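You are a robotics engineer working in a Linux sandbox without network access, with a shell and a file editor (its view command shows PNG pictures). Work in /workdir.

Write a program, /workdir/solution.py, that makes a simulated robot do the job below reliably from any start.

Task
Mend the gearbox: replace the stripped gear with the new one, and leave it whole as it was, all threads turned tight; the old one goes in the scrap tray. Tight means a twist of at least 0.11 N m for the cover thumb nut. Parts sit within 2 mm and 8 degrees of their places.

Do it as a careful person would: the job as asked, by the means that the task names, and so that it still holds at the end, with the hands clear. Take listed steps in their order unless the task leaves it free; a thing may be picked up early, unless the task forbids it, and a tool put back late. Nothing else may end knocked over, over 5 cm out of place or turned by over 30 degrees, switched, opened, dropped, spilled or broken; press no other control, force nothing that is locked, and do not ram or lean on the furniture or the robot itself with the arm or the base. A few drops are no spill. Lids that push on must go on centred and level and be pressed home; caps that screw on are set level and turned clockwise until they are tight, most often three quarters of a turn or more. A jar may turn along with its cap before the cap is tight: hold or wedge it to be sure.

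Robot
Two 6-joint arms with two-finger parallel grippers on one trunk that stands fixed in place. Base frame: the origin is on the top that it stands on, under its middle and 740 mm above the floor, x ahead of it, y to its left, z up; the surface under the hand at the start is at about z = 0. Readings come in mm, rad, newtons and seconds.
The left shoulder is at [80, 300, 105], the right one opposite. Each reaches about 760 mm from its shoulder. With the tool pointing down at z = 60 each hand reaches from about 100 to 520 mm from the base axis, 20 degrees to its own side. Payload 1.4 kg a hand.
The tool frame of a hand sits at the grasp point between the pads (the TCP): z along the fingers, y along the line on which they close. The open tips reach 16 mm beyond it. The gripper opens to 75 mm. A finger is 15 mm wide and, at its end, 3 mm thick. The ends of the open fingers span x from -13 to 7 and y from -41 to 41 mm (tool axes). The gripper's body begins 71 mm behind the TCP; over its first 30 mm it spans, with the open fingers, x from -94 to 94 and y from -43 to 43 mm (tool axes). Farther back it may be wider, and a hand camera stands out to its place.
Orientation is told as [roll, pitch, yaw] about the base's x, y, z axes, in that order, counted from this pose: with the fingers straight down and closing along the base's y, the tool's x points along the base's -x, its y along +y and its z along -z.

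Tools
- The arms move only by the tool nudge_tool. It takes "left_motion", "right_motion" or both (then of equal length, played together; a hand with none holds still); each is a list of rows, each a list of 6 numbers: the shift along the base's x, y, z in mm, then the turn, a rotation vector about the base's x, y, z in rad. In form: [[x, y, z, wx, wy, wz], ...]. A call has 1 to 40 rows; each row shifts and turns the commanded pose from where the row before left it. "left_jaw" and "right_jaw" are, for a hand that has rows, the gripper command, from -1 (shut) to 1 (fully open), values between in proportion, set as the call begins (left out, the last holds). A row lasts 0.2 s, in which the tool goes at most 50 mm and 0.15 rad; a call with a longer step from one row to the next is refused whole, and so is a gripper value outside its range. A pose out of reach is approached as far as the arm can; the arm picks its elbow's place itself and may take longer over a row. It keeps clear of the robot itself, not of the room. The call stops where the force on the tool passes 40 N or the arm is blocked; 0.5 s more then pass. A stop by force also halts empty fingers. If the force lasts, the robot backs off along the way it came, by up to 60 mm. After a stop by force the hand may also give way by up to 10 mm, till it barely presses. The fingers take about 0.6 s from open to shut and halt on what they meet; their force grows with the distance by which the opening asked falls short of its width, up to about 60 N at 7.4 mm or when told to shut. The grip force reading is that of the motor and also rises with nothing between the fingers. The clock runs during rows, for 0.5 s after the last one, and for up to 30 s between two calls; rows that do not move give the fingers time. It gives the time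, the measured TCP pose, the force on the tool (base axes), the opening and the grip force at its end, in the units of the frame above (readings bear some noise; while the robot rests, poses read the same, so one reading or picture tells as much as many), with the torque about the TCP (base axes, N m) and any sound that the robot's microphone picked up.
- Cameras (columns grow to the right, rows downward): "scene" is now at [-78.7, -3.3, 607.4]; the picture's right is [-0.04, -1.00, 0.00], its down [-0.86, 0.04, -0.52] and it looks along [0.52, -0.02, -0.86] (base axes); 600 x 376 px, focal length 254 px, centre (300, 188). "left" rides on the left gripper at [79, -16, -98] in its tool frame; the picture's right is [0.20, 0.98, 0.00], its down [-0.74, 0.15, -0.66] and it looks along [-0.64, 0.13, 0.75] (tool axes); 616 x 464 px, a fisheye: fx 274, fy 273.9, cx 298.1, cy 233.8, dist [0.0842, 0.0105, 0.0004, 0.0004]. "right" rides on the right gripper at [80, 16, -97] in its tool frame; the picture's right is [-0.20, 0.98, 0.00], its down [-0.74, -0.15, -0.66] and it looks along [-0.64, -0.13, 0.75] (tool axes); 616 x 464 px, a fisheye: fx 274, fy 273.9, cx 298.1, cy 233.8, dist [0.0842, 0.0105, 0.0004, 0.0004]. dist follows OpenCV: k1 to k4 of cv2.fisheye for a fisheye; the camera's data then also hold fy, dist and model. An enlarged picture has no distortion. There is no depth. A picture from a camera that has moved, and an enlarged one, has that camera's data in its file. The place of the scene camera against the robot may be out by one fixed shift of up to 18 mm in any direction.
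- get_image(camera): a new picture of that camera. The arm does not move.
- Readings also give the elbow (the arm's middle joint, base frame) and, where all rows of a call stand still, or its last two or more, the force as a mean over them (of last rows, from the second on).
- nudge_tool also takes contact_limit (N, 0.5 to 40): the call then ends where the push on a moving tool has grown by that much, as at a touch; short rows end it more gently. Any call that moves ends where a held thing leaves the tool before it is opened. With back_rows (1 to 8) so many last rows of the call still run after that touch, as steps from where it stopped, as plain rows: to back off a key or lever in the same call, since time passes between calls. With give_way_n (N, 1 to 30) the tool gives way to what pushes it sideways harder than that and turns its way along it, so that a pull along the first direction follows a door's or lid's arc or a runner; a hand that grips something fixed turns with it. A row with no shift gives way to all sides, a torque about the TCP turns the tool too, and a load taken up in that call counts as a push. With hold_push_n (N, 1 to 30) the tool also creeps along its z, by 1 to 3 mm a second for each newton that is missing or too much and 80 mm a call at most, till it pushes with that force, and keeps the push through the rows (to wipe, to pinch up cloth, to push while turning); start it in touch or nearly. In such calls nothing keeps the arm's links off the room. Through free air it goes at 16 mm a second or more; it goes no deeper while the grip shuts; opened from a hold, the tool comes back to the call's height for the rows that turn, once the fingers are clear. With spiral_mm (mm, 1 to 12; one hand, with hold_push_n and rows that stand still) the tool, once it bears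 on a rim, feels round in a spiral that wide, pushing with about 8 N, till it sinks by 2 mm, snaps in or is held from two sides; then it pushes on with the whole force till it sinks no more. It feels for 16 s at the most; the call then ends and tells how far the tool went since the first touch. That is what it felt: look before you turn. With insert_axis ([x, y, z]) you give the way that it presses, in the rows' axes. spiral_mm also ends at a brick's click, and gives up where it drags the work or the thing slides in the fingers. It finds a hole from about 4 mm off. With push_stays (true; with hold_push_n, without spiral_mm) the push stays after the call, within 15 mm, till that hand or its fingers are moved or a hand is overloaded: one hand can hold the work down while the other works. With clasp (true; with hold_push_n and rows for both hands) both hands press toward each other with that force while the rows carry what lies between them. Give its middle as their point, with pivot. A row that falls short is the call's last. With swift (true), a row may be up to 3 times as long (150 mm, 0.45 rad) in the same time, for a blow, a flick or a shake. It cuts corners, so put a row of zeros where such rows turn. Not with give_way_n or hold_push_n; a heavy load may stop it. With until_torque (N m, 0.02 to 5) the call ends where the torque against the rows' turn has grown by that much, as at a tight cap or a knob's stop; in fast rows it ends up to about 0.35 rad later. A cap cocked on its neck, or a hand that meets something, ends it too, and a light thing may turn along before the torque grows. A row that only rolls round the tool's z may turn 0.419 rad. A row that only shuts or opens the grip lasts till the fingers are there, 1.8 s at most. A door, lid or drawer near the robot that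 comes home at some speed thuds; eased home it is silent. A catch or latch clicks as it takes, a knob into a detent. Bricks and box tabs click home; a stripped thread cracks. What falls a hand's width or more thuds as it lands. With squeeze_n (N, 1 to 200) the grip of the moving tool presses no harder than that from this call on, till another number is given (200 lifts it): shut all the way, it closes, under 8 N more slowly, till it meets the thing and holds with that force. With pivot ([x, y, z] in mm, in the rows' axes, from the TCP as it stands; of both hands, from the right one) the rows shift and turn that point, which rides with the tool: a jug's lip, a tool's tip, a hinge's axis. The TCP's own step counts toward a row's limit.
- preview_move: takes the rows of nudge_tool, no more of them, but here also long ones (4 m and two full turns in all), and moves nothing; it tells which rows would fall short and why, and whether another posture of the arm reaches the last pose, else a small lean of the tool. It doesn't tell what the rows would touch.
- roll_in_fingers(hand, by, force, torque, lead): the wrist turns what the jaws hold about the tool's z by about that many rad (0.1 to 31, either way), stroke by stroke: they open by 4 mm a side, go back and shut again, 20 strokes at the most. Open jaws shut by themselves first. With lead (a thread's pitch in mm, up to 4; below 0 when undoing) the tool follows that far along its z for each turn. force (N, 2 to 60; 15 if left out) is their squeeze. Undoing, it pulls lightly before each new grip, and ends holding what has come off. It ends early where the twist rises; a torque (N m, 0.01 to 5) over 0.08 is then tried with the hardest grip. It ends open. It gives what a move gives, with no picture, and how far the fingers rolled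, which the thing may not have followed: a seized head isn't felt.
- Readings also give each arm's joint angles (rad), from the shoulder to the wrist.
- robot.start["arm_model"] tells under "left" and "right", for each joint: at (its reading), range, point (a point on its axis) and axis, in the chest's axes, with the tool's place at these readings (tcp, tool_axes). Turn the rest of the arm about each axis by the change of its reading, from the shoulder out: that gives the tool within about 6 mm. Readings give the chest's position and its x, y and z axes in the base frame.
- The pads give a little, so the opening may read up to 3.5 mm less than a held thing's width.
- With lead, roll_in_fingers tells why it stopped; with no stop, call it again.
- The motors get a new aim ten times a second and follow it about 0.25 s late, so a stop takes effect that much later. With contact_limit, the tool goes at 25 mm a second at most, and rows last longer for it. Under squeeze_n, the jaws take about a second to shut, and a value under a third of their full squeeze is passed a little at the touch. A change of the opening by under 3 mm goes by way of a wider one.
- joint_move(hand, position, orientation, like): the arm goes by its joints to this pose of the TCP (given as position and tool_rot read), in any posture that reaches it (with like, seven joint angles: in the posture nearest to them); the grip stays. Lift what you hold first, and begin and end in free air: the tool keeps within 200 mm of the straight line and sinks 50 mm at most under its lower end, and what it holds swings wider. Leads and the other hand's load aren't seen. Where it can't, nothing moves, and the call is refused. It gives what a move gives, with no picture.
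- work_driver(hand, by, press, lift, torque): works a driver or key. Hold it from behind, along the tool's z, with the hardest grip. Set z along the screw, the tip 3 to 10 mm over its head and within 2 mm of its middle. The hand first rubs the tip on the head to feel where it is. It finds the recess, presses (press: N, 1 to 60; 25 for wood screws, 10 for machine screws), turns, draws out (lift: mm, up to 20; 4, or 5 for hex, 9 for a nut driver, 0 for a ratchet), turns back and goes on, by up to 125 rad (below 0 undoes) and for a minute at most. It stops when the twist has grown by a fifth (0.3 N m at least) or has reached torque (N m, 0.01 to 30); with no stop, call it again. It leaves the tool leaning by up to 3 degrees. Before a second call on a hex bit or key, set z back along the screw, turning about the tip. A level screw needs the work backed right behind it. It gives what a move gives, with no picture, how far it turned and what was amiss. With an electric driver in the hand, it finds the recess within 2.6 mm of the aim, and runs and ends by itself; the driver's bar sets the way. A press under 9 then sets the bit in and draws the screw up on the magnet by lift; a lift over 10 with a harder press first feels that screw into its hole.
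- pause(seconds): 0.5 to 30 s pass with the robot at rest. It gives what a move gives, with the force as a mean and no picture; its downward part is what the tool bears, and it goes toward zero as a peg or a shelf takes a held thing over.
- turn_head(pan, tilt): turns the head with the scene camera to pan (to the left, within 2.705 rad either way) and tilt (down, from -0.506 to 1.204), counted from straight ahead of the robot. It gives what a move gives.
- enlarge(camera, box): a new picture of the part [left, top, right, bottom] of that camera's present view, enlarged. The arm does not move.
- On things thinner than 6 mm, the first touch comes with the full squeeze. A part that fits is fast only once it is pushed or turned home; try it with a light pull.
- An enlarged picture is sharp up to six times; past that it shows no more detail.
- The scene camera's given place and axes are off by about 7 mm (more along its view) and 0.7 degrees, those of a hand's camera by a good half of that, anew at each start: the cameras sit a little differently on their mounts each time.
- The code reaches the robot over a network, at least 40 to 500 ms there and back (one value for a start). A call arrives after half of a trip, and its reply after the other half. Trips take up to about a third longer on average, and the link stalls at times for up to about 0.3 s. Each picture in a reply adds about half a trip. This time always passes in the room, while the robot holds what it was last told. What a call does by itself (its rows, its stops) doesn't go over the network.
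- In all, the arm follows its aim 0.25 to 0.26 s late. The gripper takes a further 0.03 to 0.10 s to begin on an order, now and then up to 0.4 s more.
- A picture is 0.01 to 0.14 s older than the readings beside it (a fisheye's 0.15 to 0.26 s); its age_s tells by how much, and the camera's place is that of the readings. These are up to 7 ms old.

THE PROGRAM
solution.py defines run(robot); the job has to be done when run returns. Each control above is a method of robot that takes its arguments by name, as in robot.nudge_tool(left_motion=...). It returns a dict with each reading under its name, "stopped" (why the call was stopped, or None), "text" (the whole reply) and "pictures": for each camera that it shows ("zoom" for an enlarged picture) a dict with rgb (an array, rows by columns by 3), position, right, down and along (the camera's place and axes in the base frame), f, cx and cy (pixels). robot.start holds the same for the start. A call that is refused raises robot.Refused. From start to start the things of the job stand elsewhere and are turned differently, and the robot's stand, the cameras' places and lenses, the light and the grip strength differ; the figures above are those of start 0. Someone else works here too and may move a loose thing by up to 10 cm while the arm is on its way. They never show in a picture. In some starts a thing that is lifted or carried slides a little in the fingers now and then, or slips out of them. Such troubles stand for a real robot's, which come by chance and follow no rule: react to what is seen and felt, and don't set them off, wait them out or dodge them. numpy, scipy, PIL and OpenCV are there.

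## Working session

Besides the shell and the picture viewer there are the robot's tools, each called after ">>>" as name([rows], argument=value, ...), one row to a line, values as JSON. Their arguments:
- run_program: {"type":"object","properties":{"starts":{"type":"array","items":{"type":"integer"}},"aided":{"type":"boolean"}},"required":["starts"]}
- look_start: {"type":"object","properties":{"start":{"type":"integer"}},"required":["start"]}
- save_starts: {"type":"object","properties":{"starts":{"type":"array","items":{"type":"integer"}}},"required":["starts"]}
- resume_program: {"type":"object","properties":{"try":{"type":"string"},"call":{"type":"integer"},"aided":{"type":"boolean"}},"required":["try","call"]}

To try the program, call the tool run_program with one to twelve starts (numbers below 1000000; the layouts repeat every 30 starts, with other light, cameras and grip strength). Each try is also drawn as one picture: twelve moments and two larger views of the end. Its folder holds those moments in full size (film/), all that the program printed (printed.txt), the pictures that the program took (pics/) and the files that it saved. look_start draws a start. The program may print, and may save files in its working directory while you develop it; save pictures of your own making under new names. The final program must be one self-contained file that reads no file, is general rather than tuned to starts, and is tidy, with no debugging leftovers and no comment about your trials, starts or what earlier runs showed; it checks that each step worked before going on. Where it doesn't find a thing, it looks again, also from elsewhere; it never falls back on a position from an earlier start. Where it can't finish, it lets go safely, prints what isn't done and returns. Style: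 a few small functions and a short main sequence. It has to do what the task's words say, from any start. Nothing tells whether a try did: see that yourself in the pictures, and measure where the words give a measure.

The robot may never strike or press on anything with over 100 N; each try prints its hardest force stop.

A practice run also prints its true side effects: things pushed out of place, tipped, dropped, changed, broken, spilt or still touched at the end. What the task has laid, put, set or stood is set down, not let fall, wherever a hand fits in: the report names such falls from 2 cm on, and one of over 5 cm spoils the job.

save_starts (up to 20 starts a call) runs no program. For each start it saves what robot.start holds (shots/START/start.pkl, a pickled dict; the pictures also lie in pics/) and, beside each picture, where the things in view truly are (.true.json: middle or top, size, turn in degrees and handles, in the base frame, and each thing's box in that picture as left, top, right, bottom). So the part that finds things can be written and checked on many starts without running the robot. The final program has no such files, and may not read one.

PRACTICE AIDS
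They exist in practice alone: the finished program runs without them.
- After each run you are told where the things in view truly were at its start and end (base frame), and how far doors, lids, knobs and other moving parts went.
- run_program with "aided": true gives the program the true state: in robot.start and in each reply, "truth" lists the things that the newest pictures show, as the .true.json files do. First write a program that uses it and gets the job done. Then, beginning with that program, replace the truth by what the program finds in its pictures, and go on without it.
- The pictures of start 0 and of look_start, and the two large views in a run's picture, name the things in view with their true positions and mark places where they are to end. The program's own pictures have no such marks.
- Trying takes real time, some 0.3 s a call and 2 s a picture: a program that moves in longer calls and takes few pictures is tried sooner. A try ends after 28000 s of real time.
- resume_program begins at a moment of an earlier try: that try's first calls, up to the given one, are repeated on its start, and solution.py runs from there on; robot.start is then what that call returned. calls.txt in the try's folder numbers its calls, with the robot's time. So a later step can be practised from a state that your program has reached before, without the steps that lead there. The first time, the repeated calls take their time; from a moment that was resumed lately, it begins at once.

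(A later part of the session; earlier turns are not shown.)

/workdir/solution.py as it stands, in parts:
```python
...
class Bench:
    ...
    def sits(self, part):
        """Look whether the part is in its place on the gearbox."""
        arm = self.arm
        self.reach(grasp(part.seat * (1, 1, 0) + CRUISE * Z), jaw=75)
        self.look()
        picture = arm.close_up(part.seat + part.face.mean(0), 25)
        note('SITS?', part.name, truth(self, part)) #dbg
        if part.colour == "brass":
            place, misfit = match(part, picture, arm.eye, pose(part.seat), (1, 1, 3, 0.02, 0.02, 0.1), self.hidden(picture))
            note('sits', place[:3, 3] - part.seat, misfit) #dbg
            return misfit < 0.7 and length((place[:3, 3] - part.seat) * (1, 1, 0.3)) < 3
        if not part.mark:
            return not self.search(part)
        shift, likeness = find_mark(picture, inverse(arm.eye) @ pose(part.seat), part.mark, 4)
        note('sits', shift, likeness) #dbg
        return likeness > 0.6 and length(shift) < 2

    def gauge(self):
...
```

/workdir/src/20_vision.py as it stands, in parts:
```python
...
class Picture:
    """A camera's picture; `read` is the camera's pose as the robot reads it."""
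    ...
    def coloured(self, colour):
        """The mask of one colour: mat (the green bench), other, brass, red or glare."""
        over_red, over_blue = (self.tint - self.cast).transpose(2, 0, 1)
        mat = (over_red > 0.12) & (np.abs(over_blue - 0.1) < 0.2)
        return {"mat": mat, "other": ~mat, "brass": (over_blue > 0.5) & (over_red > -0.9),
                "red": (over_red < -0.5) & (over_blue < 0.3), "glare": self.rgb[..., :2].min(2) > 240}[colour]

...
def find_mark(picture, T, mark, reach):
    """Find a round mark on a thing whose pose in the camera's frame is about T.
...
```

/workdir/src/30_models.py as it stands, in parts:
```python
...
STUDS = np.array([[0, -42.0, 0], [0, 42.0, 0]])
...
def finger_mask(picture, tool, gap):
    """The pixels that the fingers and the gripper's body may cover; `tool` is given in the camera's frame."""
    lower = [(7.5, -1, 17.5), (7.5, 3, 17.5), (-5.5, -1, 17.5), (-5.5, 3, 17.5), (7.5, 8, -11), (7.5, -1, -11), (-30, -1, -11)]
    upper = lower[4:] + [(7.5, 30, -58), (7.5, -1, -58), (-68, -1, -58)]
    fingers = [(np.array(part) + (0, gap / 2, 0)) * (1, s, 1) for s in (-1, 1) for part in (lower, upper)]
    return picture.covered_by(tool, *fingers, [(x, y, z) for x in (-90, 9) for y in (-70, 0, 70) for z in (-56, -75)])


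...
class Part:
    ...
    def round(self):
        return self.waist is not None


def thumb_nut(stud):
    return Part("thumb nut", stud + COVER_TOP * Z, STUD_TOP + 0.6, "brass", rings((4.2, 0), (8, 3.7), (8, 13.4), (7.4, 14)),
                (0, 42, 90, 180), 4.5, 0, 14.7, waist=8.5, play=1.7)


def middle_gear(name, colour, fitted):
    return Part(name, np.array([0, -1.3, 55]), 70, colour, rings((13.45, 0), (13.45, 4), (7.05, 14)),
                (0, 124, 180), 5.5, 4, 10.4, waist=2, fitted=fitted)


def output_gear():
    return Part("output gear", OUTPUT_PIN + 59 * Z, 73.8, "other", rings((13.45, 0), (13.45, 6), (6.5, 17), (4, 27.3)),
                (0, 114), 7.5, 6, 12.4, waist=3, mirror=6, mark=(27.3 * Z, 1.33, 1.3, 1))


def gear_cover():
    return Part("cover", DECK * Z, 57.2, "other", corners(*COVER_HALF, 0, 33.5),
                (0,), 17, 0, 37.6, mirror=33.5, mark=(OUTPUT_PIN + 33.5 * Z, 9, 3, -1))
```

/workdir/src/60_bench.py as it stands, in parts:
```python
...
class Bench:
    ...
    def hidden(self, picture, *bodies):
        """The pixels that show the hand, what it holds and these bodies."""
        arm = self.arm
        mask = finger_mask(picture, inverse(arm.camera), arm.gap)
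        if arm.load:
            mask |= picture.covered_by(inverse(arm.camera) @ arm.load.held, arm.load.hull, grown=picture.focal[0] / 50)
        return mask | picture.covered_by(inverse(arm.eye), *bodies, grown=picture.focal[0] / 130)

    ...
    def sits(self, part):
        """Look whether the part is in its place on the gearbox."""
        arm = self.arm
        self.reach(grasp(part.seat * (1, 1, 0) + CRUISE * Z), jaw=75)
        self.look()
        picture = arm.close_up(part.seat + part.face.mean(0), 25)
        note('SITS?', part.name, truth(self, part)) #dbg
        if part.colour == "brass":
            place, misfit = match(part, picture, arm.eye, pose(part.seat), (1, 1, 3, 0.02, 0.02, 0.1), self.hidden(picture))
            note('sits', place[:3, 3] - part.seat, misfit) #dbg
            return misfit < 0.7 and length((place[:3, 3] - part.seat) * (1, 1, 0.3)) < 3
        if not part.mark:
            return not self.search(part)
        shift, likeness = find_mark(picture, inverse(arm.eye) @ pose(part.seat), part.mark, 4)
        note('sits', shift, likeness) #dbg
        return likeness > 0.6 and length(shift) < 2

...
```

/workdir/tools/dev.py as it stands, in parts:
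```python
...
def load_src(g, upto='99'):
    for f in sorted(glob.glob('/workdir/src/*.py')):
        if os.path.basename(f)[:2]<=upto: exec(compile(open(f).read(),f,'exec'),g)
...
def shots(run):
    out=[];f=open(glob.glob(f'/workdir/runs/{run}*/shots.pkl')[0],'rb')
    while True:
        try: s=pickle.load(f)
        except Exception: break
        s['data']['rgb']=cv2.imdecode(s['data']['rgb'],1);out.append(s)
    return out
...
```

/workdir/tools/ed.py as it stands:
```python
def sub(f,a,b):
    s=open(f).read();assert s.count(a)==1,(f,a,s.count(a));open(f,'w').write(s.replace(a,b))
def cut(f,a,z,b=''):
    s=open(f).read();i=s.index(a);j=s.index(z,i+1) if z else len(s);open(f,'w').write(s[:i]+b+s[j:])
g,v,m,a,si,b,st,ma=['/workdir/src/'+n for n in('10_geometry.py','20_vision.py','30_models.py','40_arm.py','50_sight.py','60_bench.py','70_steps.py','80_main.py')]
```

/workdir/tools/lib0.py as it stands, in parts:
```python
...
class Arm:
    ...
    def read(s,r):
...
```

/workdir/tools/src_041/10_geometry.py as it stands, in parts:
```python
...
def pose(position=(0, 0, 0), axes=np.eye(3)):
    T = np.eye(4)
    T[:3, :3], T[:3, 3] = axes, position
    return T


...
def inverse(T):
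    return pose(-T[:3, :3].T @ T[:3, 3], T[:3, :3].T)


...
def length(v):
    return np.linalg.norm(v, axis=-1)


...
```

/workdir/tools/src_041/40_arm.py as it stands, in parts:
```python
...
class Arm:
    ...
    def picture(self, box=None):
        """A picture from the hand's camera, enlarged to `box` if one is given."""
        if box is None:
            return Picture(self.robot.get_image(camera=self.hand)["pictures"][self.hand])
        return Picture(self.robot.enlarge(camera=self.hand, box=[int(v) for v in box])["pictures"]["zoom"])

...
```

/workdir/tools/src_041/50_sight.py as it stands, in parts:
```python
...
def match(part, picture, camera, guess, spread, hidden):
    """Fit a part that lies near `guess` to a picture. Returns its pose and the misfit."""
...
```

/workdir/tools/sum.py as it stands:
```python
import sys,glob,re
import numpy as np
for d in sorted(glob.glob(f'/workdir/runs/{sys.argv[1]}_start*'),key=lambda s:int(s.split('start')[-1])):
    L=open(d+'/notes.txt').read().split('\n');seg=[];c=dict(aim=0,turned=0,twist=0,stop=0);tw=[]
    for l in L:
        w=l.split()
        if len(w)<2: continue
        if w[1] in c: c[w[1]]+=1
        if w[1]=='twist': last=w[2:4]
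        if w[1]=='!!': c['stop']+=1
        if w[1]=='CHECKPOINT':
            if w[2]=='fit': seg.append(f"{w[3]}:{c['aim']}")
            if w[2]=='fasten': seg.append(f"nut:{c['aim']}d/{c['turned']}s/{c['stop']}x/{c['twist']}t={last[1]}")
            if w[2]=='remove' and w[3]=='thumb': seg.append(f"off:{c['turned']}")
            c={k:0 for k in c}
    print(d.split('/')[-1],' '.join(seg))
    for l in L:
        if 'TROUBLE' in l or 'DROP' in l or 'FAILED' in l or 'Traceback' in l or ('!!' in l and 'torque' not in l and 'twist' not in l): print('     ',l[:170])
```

```bash
cd /workdir; python3 tools/sum.py 043; grep -h -A2 "SITS?" runs/043*/notes.txt | grep -v "^--" | cut -c1-160 | paste - - - | cut -c1-200
```

```text
043_start65 off:11 off:11 new:3 output:3 cover:1 nut:1d/11s/1x/11t=0.35 nut:1d/11s/2x/13t=0.33
043_start90 off:11 off:11 new:1 output:1 cover:1 nut:1d/12s/3x/22t=0.26 nut:1d/11s/2x/11t=0.26
043_start91 off:11 off:11 new:1 output:1 cover:1 nut:1d/13s/3x/16t=0.29 nut:1d/11s/1x/4t=0.3
      [403] TROUBLE fasten the fingers missed the thumb nut TRUE [-81 109   7]t0 [  0 -42  87]t0
043_start92 off:11 off:11 new:1 output:1 cover:1 nut:1d/11s/1x/8t=0.27 nut:1d/10s/1x/13t=0.29
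043_start93 off:11 off:11 new:1 output:2 cover:1 nut:1d/10s/1x/8t=0.32 nut:1d/11s/2x/13t=0.38
043_start94 off:11 off:11 new:1 output:2 cover:1 nut:1d/11s/1x/8t=0.28 nut:1d/11s/2x/6t=0.27
      [444]    !! None {'right hand out of reach, approached as far as the arm can': 'row 1 (row 1: joint 4 at its end (1 is at the shoulder); short by 4.0 mm and 0.0 rad)'}
043_start95 off:11 off:11 new:1 output:1 cover:1 nut:1d/11s/3x/22t=0.27 nut:1d/11s/2x/20t=0.25
043_start96 off:11 off:11 new:4 output:1 cover:1 nut:1d/11s/2x/19t=0.31 nut:1d/10s/0x/7t=0.26
[253] SITS? new gear TRUE [ 0 -1 62]t0	[253] sits [-0.55 -0.02  2.09] 3.9337739851083176	[253] CHECK new gear False
[315] SITS? output gear TRUE [  0 -20  73]t0	[315] sits [0.   0.22 0.  ] 0.9586119908287699	[315] CHECK output gear True
[362] SITS? cover TRUE [ 0  0 64]t0	[362] sits [0. 0. 0.] 0.9315887006358543	[362] CHECK cover True
[227] SITS? new gear TRUE [ 0 -1 62]t0	[227] sits [-0.2  -0.61  1.62] 0.15197862386868893	[227] CHECK new gear True
[258] SITS? output gear TRUE [  0 -20  73]t0	[258] sits [ 0.   -0.22  0.  ] 0.9596474157872614	[258] CHECK output gear True
[294] SITS? cover TRUE [ 0  0 64]t0	[294] sits [0. 0. 0.] 0.9012498761798412	[294] CHECK cover True
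[235] SITS? new gear TRUE [ 0 -1 62]t0	[235] sits [-0.22 -0.39  1.29] 0.13284288132059235	[235] CHECK new gear True
[273] SITS? output gear TRUE [  0 -20  73]t0	[273] sits [0. 0. 0.] 0.9573140762756782	[273] CHECK output gear True
[303] SITS? cover TRUE [ 0  0 64]t0	[303] sits [0. 0. 0.] 0.9099161638574711	[303] CHECK cover True
[408] SITS? thumb nut TRUE [-81 109   7]t0 [  0 -42  87]t0	[408] sits [-0.21 -0.26  0.56] 0.10764847611848236	[410] look 0.78 [-0.15  0.53  0.81  0.06  0.38  0.47]
[226] SITS? new gear TRUE [ 0 -1 62]t0	[226] sits [0.85 0.43 2.4 ] 0.15822373429932513	[226] CHECK new gear True
[267] SITS? output gear TRUE [  0 -20  73]t0	[267] sits [0.22 0.   0.  ] 0.9453279034618147	[267] CHECK output gear True
[305] SITS? cover TRUE [ 0  0 64]t0	[305] sits [0. 0. 0.] 0.8987498875380425	[305] CHECK cover True
[229] SITS? new gear TRUE [ 0 -1 62]t0	[229] sits [-0.1  -0.45  1.26] 0.14735991139895235	[229] CHECK new gear True
[300] SITS? output gear TRUE [  0 -20  73]t0	[300] sits [0. 0. 0.] 0.9529785616011646	[300] CHECK output gear True
[337] SITS? cover TRUE [ 0  0 64]t0	[337] sits [0. 0. 0.] 0.9002118294609979	[337] CHECK cover True
[246] SITS? new gear TRUE [ 0 -1 62]t0	[246] sits [-0.25 -0.46  1.52] 0.14395772704253573	[246] CHECK new gear True
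[286] SITS? output gear TRUE [  0 -20  73]t0	[286] sits [0.22 0.11 0.  ] 0.9456195449769853	[286] CHECK output gear True
[322] SITS? cover TRUE [ 0  0 64]t0	[322] sits [0. 0. 0.] 0.9168123540298344	[322] CHECK cover True
[217] SITS? new gear TRUE [ 0 -1 62]t0	[217] sits [-0.09 -0.01  0.92] 0.15442153337575573	[217] CHECK new gear True
[256] SITS? output gear TRUE [  0 -20  73]t0	[256] sits [0.   0.33 0.  ] 0.9456785014272588	[256] CHECK output gear True
[295] SITS? cover TRUE [ 0  0 64]t0	[295] sits [0.   0.25 0.  ] 0.8703725569807728	[295] CHECK cover True
[301] SITS? new gear TRUE [ 0 -1 62]t0	[301] sits [0.02 0.12 1.45] 0.19268121238802918	[301] CHECK new gear True
[340] SITS? output gear TRUE [  0 -20  73]t0	[340] sits [0.33 0.22 0.  ] 0.9365635081291055	[340] CHECK output gear True
[378] SITS? cover TRUE [ 0  0 64]t0	[378] sits [0.75 1.   0.  ] 0.8775634468269141	[378] CHECK cover True
```

```bash
cd /workdir; cat /tmp/v.py; python3 /tmp/v.py 4 043_start65:253 043_start90:227 043_start95:217 043_start96:301; sed -n 1,225p src/20_vision.py
```

```text
import sys;sys.path.insert(0,'/workdir/tools')
from dev import *
ims=[];C={}
for a in sys.argv[2:]:
    run,c=a.split(':');run='038_start'+run if '_' not in run else run
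    if run not in C: C[run]={s['call']:s for s in shots(run)}
    s=C[run][min(C[run],key=lambda k:abs(k-int(c)))];im=s['data']['rgb'][...,::-1];k=380/max(im.shape[:2])
    ims.append(label(cv2.resize(im,None,fx=k,fy=k,interpolation=cv2.INTER_AREA),f"{run[4:]} {s['call']}"))
grid(ims,int(sys.argv[1]))

# ---------------------------------------------------------------- pictures and edge fitting

# Mixes of red, green and blue that rise from the inside of an outline to its outside.
DARK, BRIGHT, BLACK = np.full(3, 1 / 3), np.full(3, -1 / 3), np.array([-0.5, 0, 1])
NOT_GREEN, BLUE = np.array([-1.0, 1, 0]), np.array([1.0, 0, -1])


class Picture:
    """A camera's picture; `read` is the camera's pose as the robot reads it."""

    cast = np.zeros(2)                          # the light's tint, as logs of green over red and over blue

    def __init__(self, data):
        self.rgb = np.asarray(data["rgb"], np.float32)
        axes = Rotation.from_matrix(np.column_stack([data["right"], data["down"], data["along"]]))
        self.read = pose(data["position"], axes.as_matrix())
        self.focal = np.array([data["f"], data.get("fy", data["f"])])
        self.centre = np.array([data["cx"], data["cy"]]) - 0.5
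        self.dist = data["dist"] if data.get("model") == "fisheye" else None
        self.size = np.array(self.rgb.shape[1::-1])

    def bent(self, angle):
        return angle * np.polyval([*self.dist[::-1], 1], angle ** 2)

    def pixel(self, q):
        """Pixels of points given in the camera's frame."""
        q = np.asarray(q, float)
        if self.dist is None:
            return q[..., :2] / np.maximum(q[..., 2:], 1e-3) * self.focal + self.centre
        angle = np.arctan2(length(q[..., :2]), q[..., 2])
        return unit(q[..., :2]) * self.bent(angle)[..., None] * self.focal + self.centre

    def ray(self, pixel):
        """Unit rays, in the camera's frame, through pixels."""
        flat = (np.asarray(pixel, float) - self.centre) / self.focal
        angle = np.arctan(length(flat))
        if self.dist is not None:
            angles = np.linspace(0, 1.8, 400)
            angle = np.interp(length(flat), self.bent(angles), angles)
        return np.concatenate([unit(flat) * np.sin(angle)[..., None], np.cos(angle)[..., None]], -1)

    def holds(self, pixel, margin=2):
        return np.all((pixel >= margin) & (pixel < self.size - 1 - margin), -1)

    @cached_property
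    def tint(self):
        smooth = np.log(cv2.GaussianBlur(self.rgb, (0, 0), 0.8) + 6)
        return smooth[..., 1:2] - smooth[..., ::2]

    def coloured(self, colour):
        """The mask of one colour: mat (the green bench), other, brass, red or glare."""
        over_red, over_blue = (self.tint - self.cast).transpose(2, 0, 1)
        mat = (over_red > 0.12) & (np.abs(over_blue - 0.1) < 0.2)
        return {"mat": mat, "other": ~mat, "brass": (over_blue > 0.5) & (over_red > -0.9),
                "red": (over_red < -0.5) & (over_blue < 0.3), "glare": self.rgb[..., :2].min(2) > 240}[colour]

    def covered_by(self, T, *bodies, grown=0):
        """The mask of convex bodies, given by their points in the frame T."""
        mask = np.zeros(self.rgb.shape[:2], np.uint8)
        for points in bodies:
            pixels = self.pixel(carry(T, points)).clip(-5000, 5000).astype(np.int32)
            cv2.fillConvexPoly(mask, cv2.convexHull(pixels), 1)
        return cv2.distanceTransform(1 - mask, cv2.DIST_L2, 3) <= grown

    def sample(self, pixel, image=None):
        """Interpolated values at pixels."""
        image = self.rgb if image is None else np.asarray(image, np.float32)
        flat = np.asarray(pixel, np.float32).reshape(-1, 2)
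        grid = np.resize(flat, (len(flat) // 1024 + 1, 1024, 2))
        values = cv2.remap(image, grid, None, cv2.INTER_LINEAR, borderMode=cv2.BORDER_REPLICATE)
        return values.reshape(-1, *image.shape[2:])[:len(flat)].reshape(*np.shape(pixel)[:-1], *image.shape[2:])


def edges(points, tangents, outward, mix):
    """Edge samples as rows: point, tangent, outward direction, colour mix."""
    return np.hstack(np.broadcast_arrays(points, tangents, outward, mix)).astype(float)


def line(a, b, outward, mix, spacing=2.5):
    a, b = np.asarray(a, float), np.asarray(b, float)
    count = max(2, int(length(b - a) / spacing))
    share = (np.arange(count)[:, None] + 0.5) / count
    return edges(a + share * (b - a), unit(b - a), outward, mix)


def circle(centre, radius, mix, count=24):
    angle = np.arange(count) * 2 * np.pi / count
    radial = np.column_stack([np.cos(angle), np.sin(angle), 0 * angle])
    return edges(np.add(centre, radius * radial), np.cross(Z, radial), radial, mix)


def rectangle(half_x, half_y, z, mix, spacing=2.5):
    sides = []
    for s in (-1, 1):
        sides.append(line((s * half_x, 1.5 - half_y, z), (s * half_x, half_y - 1.5, z), s * X, mix, spacing))
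        sides.append(line((1.5 - half_x, s * half_y, z), (half_x - 1.5, s * half_y, z), s * Y, mix, spacing))
    return np.vstack(sides)


def box_contour(half_x, half_y, low, high, eye, mix):
    """The upper and upright edges that bound a box as seen from `eye`."""
    top = rectangle(half_x, half_y, high, mix)
    parts = [top[np.sum((eye - top[:, :3]) * top[:, 6:9], 1) < 0]]
    for sx in (-1, 1):
        for sy in (-1, 1):
            if (sx * eye[0] > half_x) != (sy * eye[1] > half_y):
                x, y = sx * half_x, sy * half_y
                parts.append(line((x, y, low + 1), (x, y, high - 1), unit((sx, sy, 0)), mix))
    return np.vstack(parts)


def flanks(centre, radius, low, high, eye, mix, spacing=1.5):
    """The two lines that bound an upright cylinder as seen from `eye`."""
    side = unit(np.cross(Z, np.r_[eye[:2] - centre[:2], 0] + 1e-6))
    feet = [np.r_[centre[:2], 0] + s * radius * side for s in (-1, 1)]
    return np.vstack([line(f + low * Z, f + high * Z, s * side, mix, spacing) for f, s in zip(feet, (-1, 1))])


def behind_box(points, eye, low, high):
    """Which points an axis-aligned box hides from `eye`."""
    way = eye - points + 1e-9
    near, far = np.sort([(low - points) / way, (high - points) / way], 0)
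    enter, leave = np.maximum(near.max(1), 0), np.minimum(far.min(1), 1)
    return (leave - enter) * length(way) > 0.6


def find_edges(picture, T, rows, reach):
    """Search across each edge sample. Returns pixels, normals, offsets to the best edge, strengths."""
    at = picture.pixel(carry(T, rows[:, :3]))
    along = unit(picture.pixel(carry(T, rows[:, :3] + 0.1 * rows[:, 3:6])) - at)
    out = picture.pixel(carry(T, rows[:, :3] + 0.1 * rows[:, 6:9])) - at
    normal = along[:, ::-1] * (1, -1)
    normal *= np.where(np.sum(normal * out, 1) < 0, -1, 1)[:, None]
    steps = np.arange(-reach - 1, reach + 1.1, 0.5)
    grid = at[:, None] + steps[:, None] * normal[:, None]
    colour = sum(picture.sample(grid + k * along[:, None]) for k in (-1, 0, 1)) / 3
    profile = np.einsum("nsc,nc->ns", colour, rows[:, 9:])
    rise = profile[:, 4:] - profile[:, :-4]
    offsets = steps[2:-2]
    peak = (rise[:, 1:-1] >= rise[:, :-2]) & (rise[:, 1:-1] > rise[:, 2:])
    merit = np.where(peak, np.sqrt(np.maximum(rise[:, 1:-1], 0)) * np.exp(-0.5 * (offsets[1:-1] / reach) ** 2), 0)
    index, best = np.arange(len(rows)), merit.argmax(1) + 1
    before, here, after = (rise[index, best + k] for k in (-1, 0, 1))
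    fine = np.clip(0.25 * (before - after) / np.minimum(before - 2 * here + after, -1e-6), -0.25, 0.25)
    return at, normal, offsets[best] + fine, np.where(merit.max(1) > 0, here, 0)


def fit_outline(picture, T, outline, spread, reaches=(6, 4, 2.5, 2, 1.5), hidden=None):
    """Refine the pose T of a thing in the camera's frame, so that its outline lies on the picture's edges.

    `outline(eye)` gives the edge samples; `spread` is how far T may be off, in the thing's own axes;
    `hidden` masks pixels that show something else. Returns the pose and the share of matched samples.
    """
    spread, total, share = np.asarray(spread, float), np.zeros(6), 0.0
    for reach in reaches:
        rows = outline(inverse(T)[:3, 3])
        at = picture.pixel(carry(T, rows[:, :3]))
        seen = picture.holds(at, 3)
        if hidden is not None:
            seen &= picture.sample(at, hidden) == 0
        rows = rows[seen]
        if len(rows) < 8:
            return T, 0.0
        at, normal, offset, strength = find_edges(picture, T, rows, reach)
        slopes = np.column_stack([np.sum((picture.pixel(carry(T @ twist(1e-4 * e), rows[:, :3])) - at) * normal, 1)
                                  for e in np.eye(6)]) / 1e-4 * spread
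        trust, change = np.clip((strength - 4) / 12, 0, 1), np.zeros(6)
        for width in (reach, 0.5 * reach, 0.35 * reach, 0.35 * reach):
            weight = trust / (1 + ((offset - slopes @ change) / width) ** 2) ** 2 / (0.5 * reach) ** 2
            change = np.linalg.solve(slopes.T * weight @ slopes + np.eye(6), slopes.T * weight @ offset - total)
        total += change
        T = T @ twist(change * spread)
        share = np.mean(trust * (np.abs(offset - slopes @ change) < 1.0))
    return T, share


def fit_hull(picture, camera, mask, T, points, spread, hidden):
    """Refine the pose T of a thing, so that its `points` reach as far as its `mask` in every direction.

    Returns the pose and the misfit: the mean miss in mm, with a share for straying from T.
    """
    contours = cv2.findContours(mask.astype(np.uint8), cv2.RETR_EXTERNAL, cv2.CHAIN_APPROX_SIMPLE)[0]
    if not contours:
        return T, np.inf
    compass, view = circle((0, 0, 0), 1, DARK, 36)[:, :2], inverse(camera)
    extent = (np.vstack(contours)[:, 0] @ compass.T).max(0) + 0.5
    spread, total, hidden = np.asarray(spread, float), np.zeros(6), hidden.astype(np.float32)
    per_pixel = length(T[:3, 3] - camera[:3, 3]) / picture.focal[0]
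    for width in (4, 2, 1, 0.6, 0.4, 0.3, 0.3):
        pixels = picture.pixel(carry(view @ T, points))
        outermost = (pixels @ compass.T).argmax(0)
        at = pixels[outermost]
        seen = picture.holds(at) & (picture.sample(at, hidden) == 0)
        if seen.sum() < 12:
            return T, np.inf
        miss = (extent - np.sum(at * compass, 1)) * per_pixel
        moved = [picture.pixel(carry(view @ stepped(T, 1e-4 * e), points[outermost])) for e in np.eye(6)]
        slopes = np.sum((np.array(moved) - at) * compass, 2).T / 1e-4 * spread * per_pixel
        weight = seen / (1 + (miss / width) ** 2) / width ** 2
        change = np.linalg.solve(slopes.T * weight @ slopes + np.eye(6), slopes.T * weight @ miss - total)
        total += change
        T = stepped(T, change * spread)
    return T, np.abs(miss - slopes @ change)[seen].mean() + 0.02 * total @ total


def find_mark(picture, T, mark, reach):
    """Find a round mark on a thing whose pose in the camera's frame is about T.

    Returns how far the mark lies from its place, in the thing's axes, and its likeness from 0 to 1.
    """
    centre, radius, band, sense = mark
    step = band / 12
    count = int((reach + radius + band) / step)
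    offsets = step * np.dstack(np.meshgrid(*[np.arange(-count, count + 1)] * 2, [0]))
    image = np.log(picture.sample(picture.pixel(carry(T, centre + offsets))).mean(2) + 20)
    rim = count - int((radius + band) / step)
    beyond = length(offsets[rim:-rim, rim:-rim]) - radius
    support = (np.abs(beyond) < band) / np.sum(np.abs(beyond) < band)
    pattern = sense * np.tanh(beyond / 0.2)
    pattern -= np.sum(pattern * support)
    variance = cv2.filter2D(image ** 2, -1, support) - cv2.filter2D(image, -1, support) ** 2
    likeness = cv2.filter2D(image, -1, pattern * support) / np.sqrt((variance + 0.003) * np.sum(pattern ** 2 * support))
    best = np.unravel_index(np.where(length(offsets) < reach, likeness, -1).argmax(), image.shape)
    return offsets[best], likeness[best]
```

View /workdir/view/a.png

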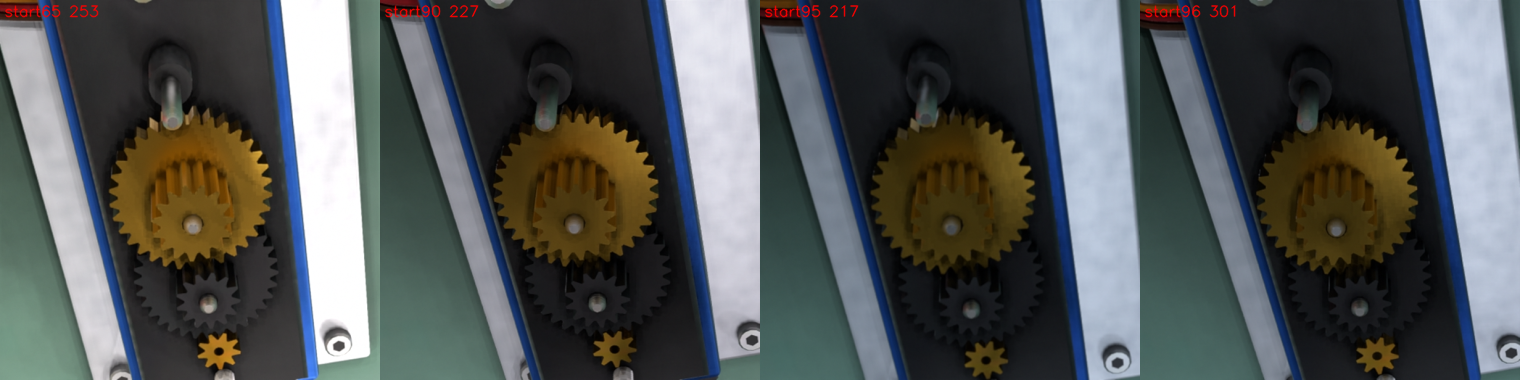

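```bash
cd /workdir; cat > /tmp/e.py <<'E'
import sys; sys.path.insert(0,'/workdir/tools')
from ed import *
sub(b,'''            place, misfit = match(part, picture, arm.eye, pose(part.seat), (1, 1, 3, 0.02, 0.02, 0.1), self.hidden(picture))
''','''            hidden = self.hidden(picture) | picture.coloured("glare")
            place, misfit = match(part, picture, arm.eye, pose(part.seat), (1, 1, 3, 0.02, 0.02, 0.1), hidden)
''')
E
python3 /tmp/e.py; cat tools/dev.py | head -60
```

```text
import glob, json, pickle, os, sys
import numpy as np, cv2
np.set_printoptions(precision=2,suppress=True,linewidth=220)
def load_src(g, upto='99'):
    for f in sorted(glob.glob('/workdir/src/*.py')):
        if os.path.basename(f)[:2]<=upto: exec(compile(open(f).read(),f,'exec'),g)
def loadpic(png):
    d=json.load(open(png[:-4]+'.json'));d['rgb']=cv2.imread(png)[...,::-1].copy();return d
def draw(pic,uvs,scale=2,crop=None):
    im=cv2.resize(pic.rgb[...,::-1].astype(np.uint8),None,fx=scale,fy=scale,interpolation=cv2.INTER_CUBIC)
    cols=[(0,0,255),(255,0,255),(0,255,255),(255,255,0),(0,255,0)]
    for k,uv in enumerate(uvs):
        for p in (np.asarray(uv).reshape(-1,2)+.5)*scale-.5:
            if np.all(np.abs(p)<1e4): cv2.circle(im,(int(p[0]*16),int(p[1]*16)),16,cols[k%5],-1,cv2.LINE_AA,4)
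    if crop is not None: im=im[int(crop[1]*scale):int(crop[3]*scale),int(crop[0]*scale):int(crop[2]*scale)]
    return im
def grid(ims,cols,out='/workdir/view/a.png'):
    h=max(i.shape[0] for i in ims);w=max(i.shape[1] for i in ims);rows=(len(ims)+cols-1)//cols
    m=np.zeros((h*rows,w*min(cols,len(ims)),3),np.uint8)
    for k,i in enumerate(ims): m[k//cols*h:k//cols*h+i.shape[0],k%cols*w:k%cols*w+i.shape[1]]=i
    cv2.imwrite(out,m)
def label(im,t):
    im=np.ascontiguousarray(im);cv2.putText(im,t,(4,16),0,.5,(0,0,255),1,cv2.LINE_AA);return im
def plot(series,w=280,h=220,title='',lines=False):
    im=np.full((h,w,3),255,np.uint8)
    xs=np.concatenate([np.ravel(s[0]) for s in series]);ys=np.concatenate([np.ravel(s[1]) for s in series])
    x0,x1,y0,y1=xs.min(),xs.max()+1e-9,ys.min(),ys.max()+1e-9
    f=lambda x,y:(int(10+(x-x0)/(x1-x0)*(w-20)),int(h-20-(y-y0)/(y1-y0)*(h-45)))
    if y0<0<y1: cv2.line(im,f(x0,0),f(x1,0),(200,200,200))
    if x0<0<x1: cv2.line(im,f(0,y0),f(0,y1),(200,200,200))
    for s,c in zip(series,[(0,0,220),(220,0,0),(0,150,0),(0,0,0),(200,0,200),(0,180,220)]):
        P=[f(x,y) for x,y in zip(*s)]
        for p in P: cv2.circle(im,p,2,c,-1)
        if lines:
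            for p,q in zip(P,P[1:]): cv2.line(im,p,q,c)
    cv2.putText(im,f'{title} y[{y0:.2f},{y1:.2f}]',(3,14),0,.42,(0,0,0));cv2.putText(im,f'x[{x0:.2f},{x1:.2f}]',(3,h-4),0,.42,(0,0,0))
    return im
def shots(run):
    out=[];f=open(glob.glob(f'/workdir/runs/{run}*/shots.pkl')[0],'rb')
    while True:
        try: s=pickle.load(f)
        except Exception: break
        s['data']['rgb']=cv2.imdecode(s['data']['rgb'],1);out.append(s)
    return out
def takes(run):
    out=[];f=open(glob.glob(f'/workdir/runs/{run}*/takes.pkl')[0],'rb')
    while True:
        try: out.append(pickle.load(f))
        except Exception: break
    return out
```

```bash
cd /workdir; cat > /tmp/s.py <<'E'
import sys,re;sys.path.insert(0,'/workdir/tools')
from dev import *
note=lambda *a:None
load_src(globals(),'59')
P={'new':middle_gear('new gear','brass',False),'output':output_gear(),'cover':gear_cover(),'thumb':thumb_nut(STUDS[0])}
for d in sorted(glob.glob('/workdir/runs/043_start*')):
    run=d.split('/')[-1];S={s['call']:s for s in shots(run)}
    for c,n in re.findall(r'\[(\d+)\] SITS\? (\w+)',open(d+'/notes.txt').read()):
        s=S[int(c)];part=P[n];out=[]
        for gain in (0.6,1,1.4,1.9):
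            Picture.cast=s['cast'];pic=Picture(dict(s['data'],rgb=np.clip(s['data']['rgb']*gain,0,255)));eye=s['tool']@s['camera']
            if part.colour=='brass':
                hid=finger_mask(pic,inverse(s['camera']),s['gap'])|pic.coloured('glare')
                pl,m=match(part,pic,eye,pose(part.seat),(1,1,3,.02,.02,.1),hid);out.append((round(m,2),round(length((pl[:3,3]-part.seat)*(1,1,.3)),1)))
            else:
                sh,l=find_mark(pic,inverse(eye)@pose(part.seat),part.mark,4);out.append((round(l,2),round(length(sh),1)))
        print(run,n,np.array(out).ravel())
E
python3 /tmp/s.py
```

```text
043_start65 new [0.21 0.2  0.23 0.4  0.24 0.6  0.24 0.6 ]
043_start65 output [0.95 0.2  0.96 0.2  0.96 0.2  0.96 0.2 ]
043_start65 cover [0.93 0.   0.93 0.   0.93 0.   0.94 0.  ]
043_start90 new [0.16 0.2  0.15 0.8  0.16 1.   0.16 1.2 ]
043_start90 output [0.95 0.2  0.96 0.2  0.96 0.2  0.96 0.2 ]
043_start90 cover [0.89 0.   0.9  0.   0.91 0.   0.93 0.  ]
043_start91 new [0.15 0.2  0.13 0.6  0.25 0.8  0.27 0.9 ]
043_start91 output [0.95 0.   0.96 0.   0.96 0.   0.96 0.  ]
043_start91 cover [0.9  0.   0.91 0.   0.91 0.   0.93 0.  ]
043_start91 thumb [0.1  0.2  0.11 0.4  0.11 0.5  0.11 0.6 ]
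043_start92 new [0.2  1.6  0.16 1.2  0.16 1.2  0.16 1.2 ]
043_start92 output [0.94 0.2  0.95 0.2  0.95 0.2  0.95 0.2 ]
043_start92 cover [0.89 0.   0.9  0.   0.9  0.   0.91 0.  ]
043_start93 new [0.15 0.2  0.15 0.6  0.14 0.8  0.14 0.9 ]
043_start93 output [0.95 0.   0.95 0.   0.96 0.   0.96 0.  ]
043_start93 cover [0.89 0.   0.9  0.   0.9  0.   0.91 0.  ]
043_start94 new [0.15 0.2  0.14 0.7  0.21 1.   0.28 1.1 ]
043_start94 output [0.94 0.2  0.95 0.2  0.95 0.2  0.95 0.2 ]
043_start94 cover [0.91 0.   0.92 0.   0.92 0.   0.93 0.  ]
043_start95 new [0.2  0.6  0.15 0.3  0.16 0.6  0.31 0.8 ]
043_start95 output [0.94 0.3  0.95 0.3  0.95 0.3  0.95 0.3 ]
043_start95 cover [0.86 0.2  0.87 0.2  0.88 0.2  0.89 0.2 ]
043_start96 new [0.17 0.7  0.19 0.5  0.21 0.6  0.24 0.8 ]
043_start96 output [0.93 0.4  0.94 0.4  0.94 0.4  0.94 0.4 ]
043_start96 cover [0.87 1.2  0.88 1.2  0.88 1.2  0.89 1.2 ]
```

```bash
cd /workdir; cat > /tmp/e.py <<'E'
import sys; sys.path.insert(0,'/workdir/tools')
from ed import *
sub(b,"return likeness > 0.6 and length(shift) < 2\n","return likeness > 0.6 and length(shift) < 2.5\n")
E
python3 /tmp/e.py; ./final.sh; cp -r src tools/src_044; ls view pics | head -40; ls runs | head -12; grep -n "note(\|truth\|dbg\|open(" solution.py
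```

```text
unused {'_', '__init__', 'run'}
undefined set()
1572 lines; longest 133
pics:

view:
a.png
b.png
ba.pkl
locks.pkl
scenes0.png
scenes1.png
scenes2.png
002_start1
004_start6
005_start0
006_start0
007_start0
008_start1
008_start3
008_start4
008_start7
009_start3
009_start4
010_start0
```

```bash
cd /workdir; ls start0/pics; ls runs/002_start1/pics runs/004_start6/pics 2>/dev/null | head -40
```

```text
000_left.json
000_left.png
000_right.json
000_right.png
000_scene.json
000_scene.png
runs/002_start1/pics:
000_scene.png
```

```bash
cd /workdir; cat > /tmp/l.py <<'E'
import sys;sys.path.insert(0,'/workdir/tools')
from dev import *
a=cv2.imread('/workdir/runs/043_start95/film/11_1012s.png') if os.path.exists('/workdir/runs/043_start95/film/11_1012s.png') else cv2.imread(sorted(glob.glob('/workdir/runs/043_start95/film/*'))[-1])
print(a.shape)
h,w=a.shape[:2]
b=cv2.resize(a[int(h*.05):int(h*.85),:int(w*.6)],None,fx=2.5,fy=2.5,interpolation=cv2.INTER_CUBIC)
cv2.imwrite('/workdir/view/a.png',b)
E
python3 /tmp/l.py
```

```text
(400, 640, 3)
```

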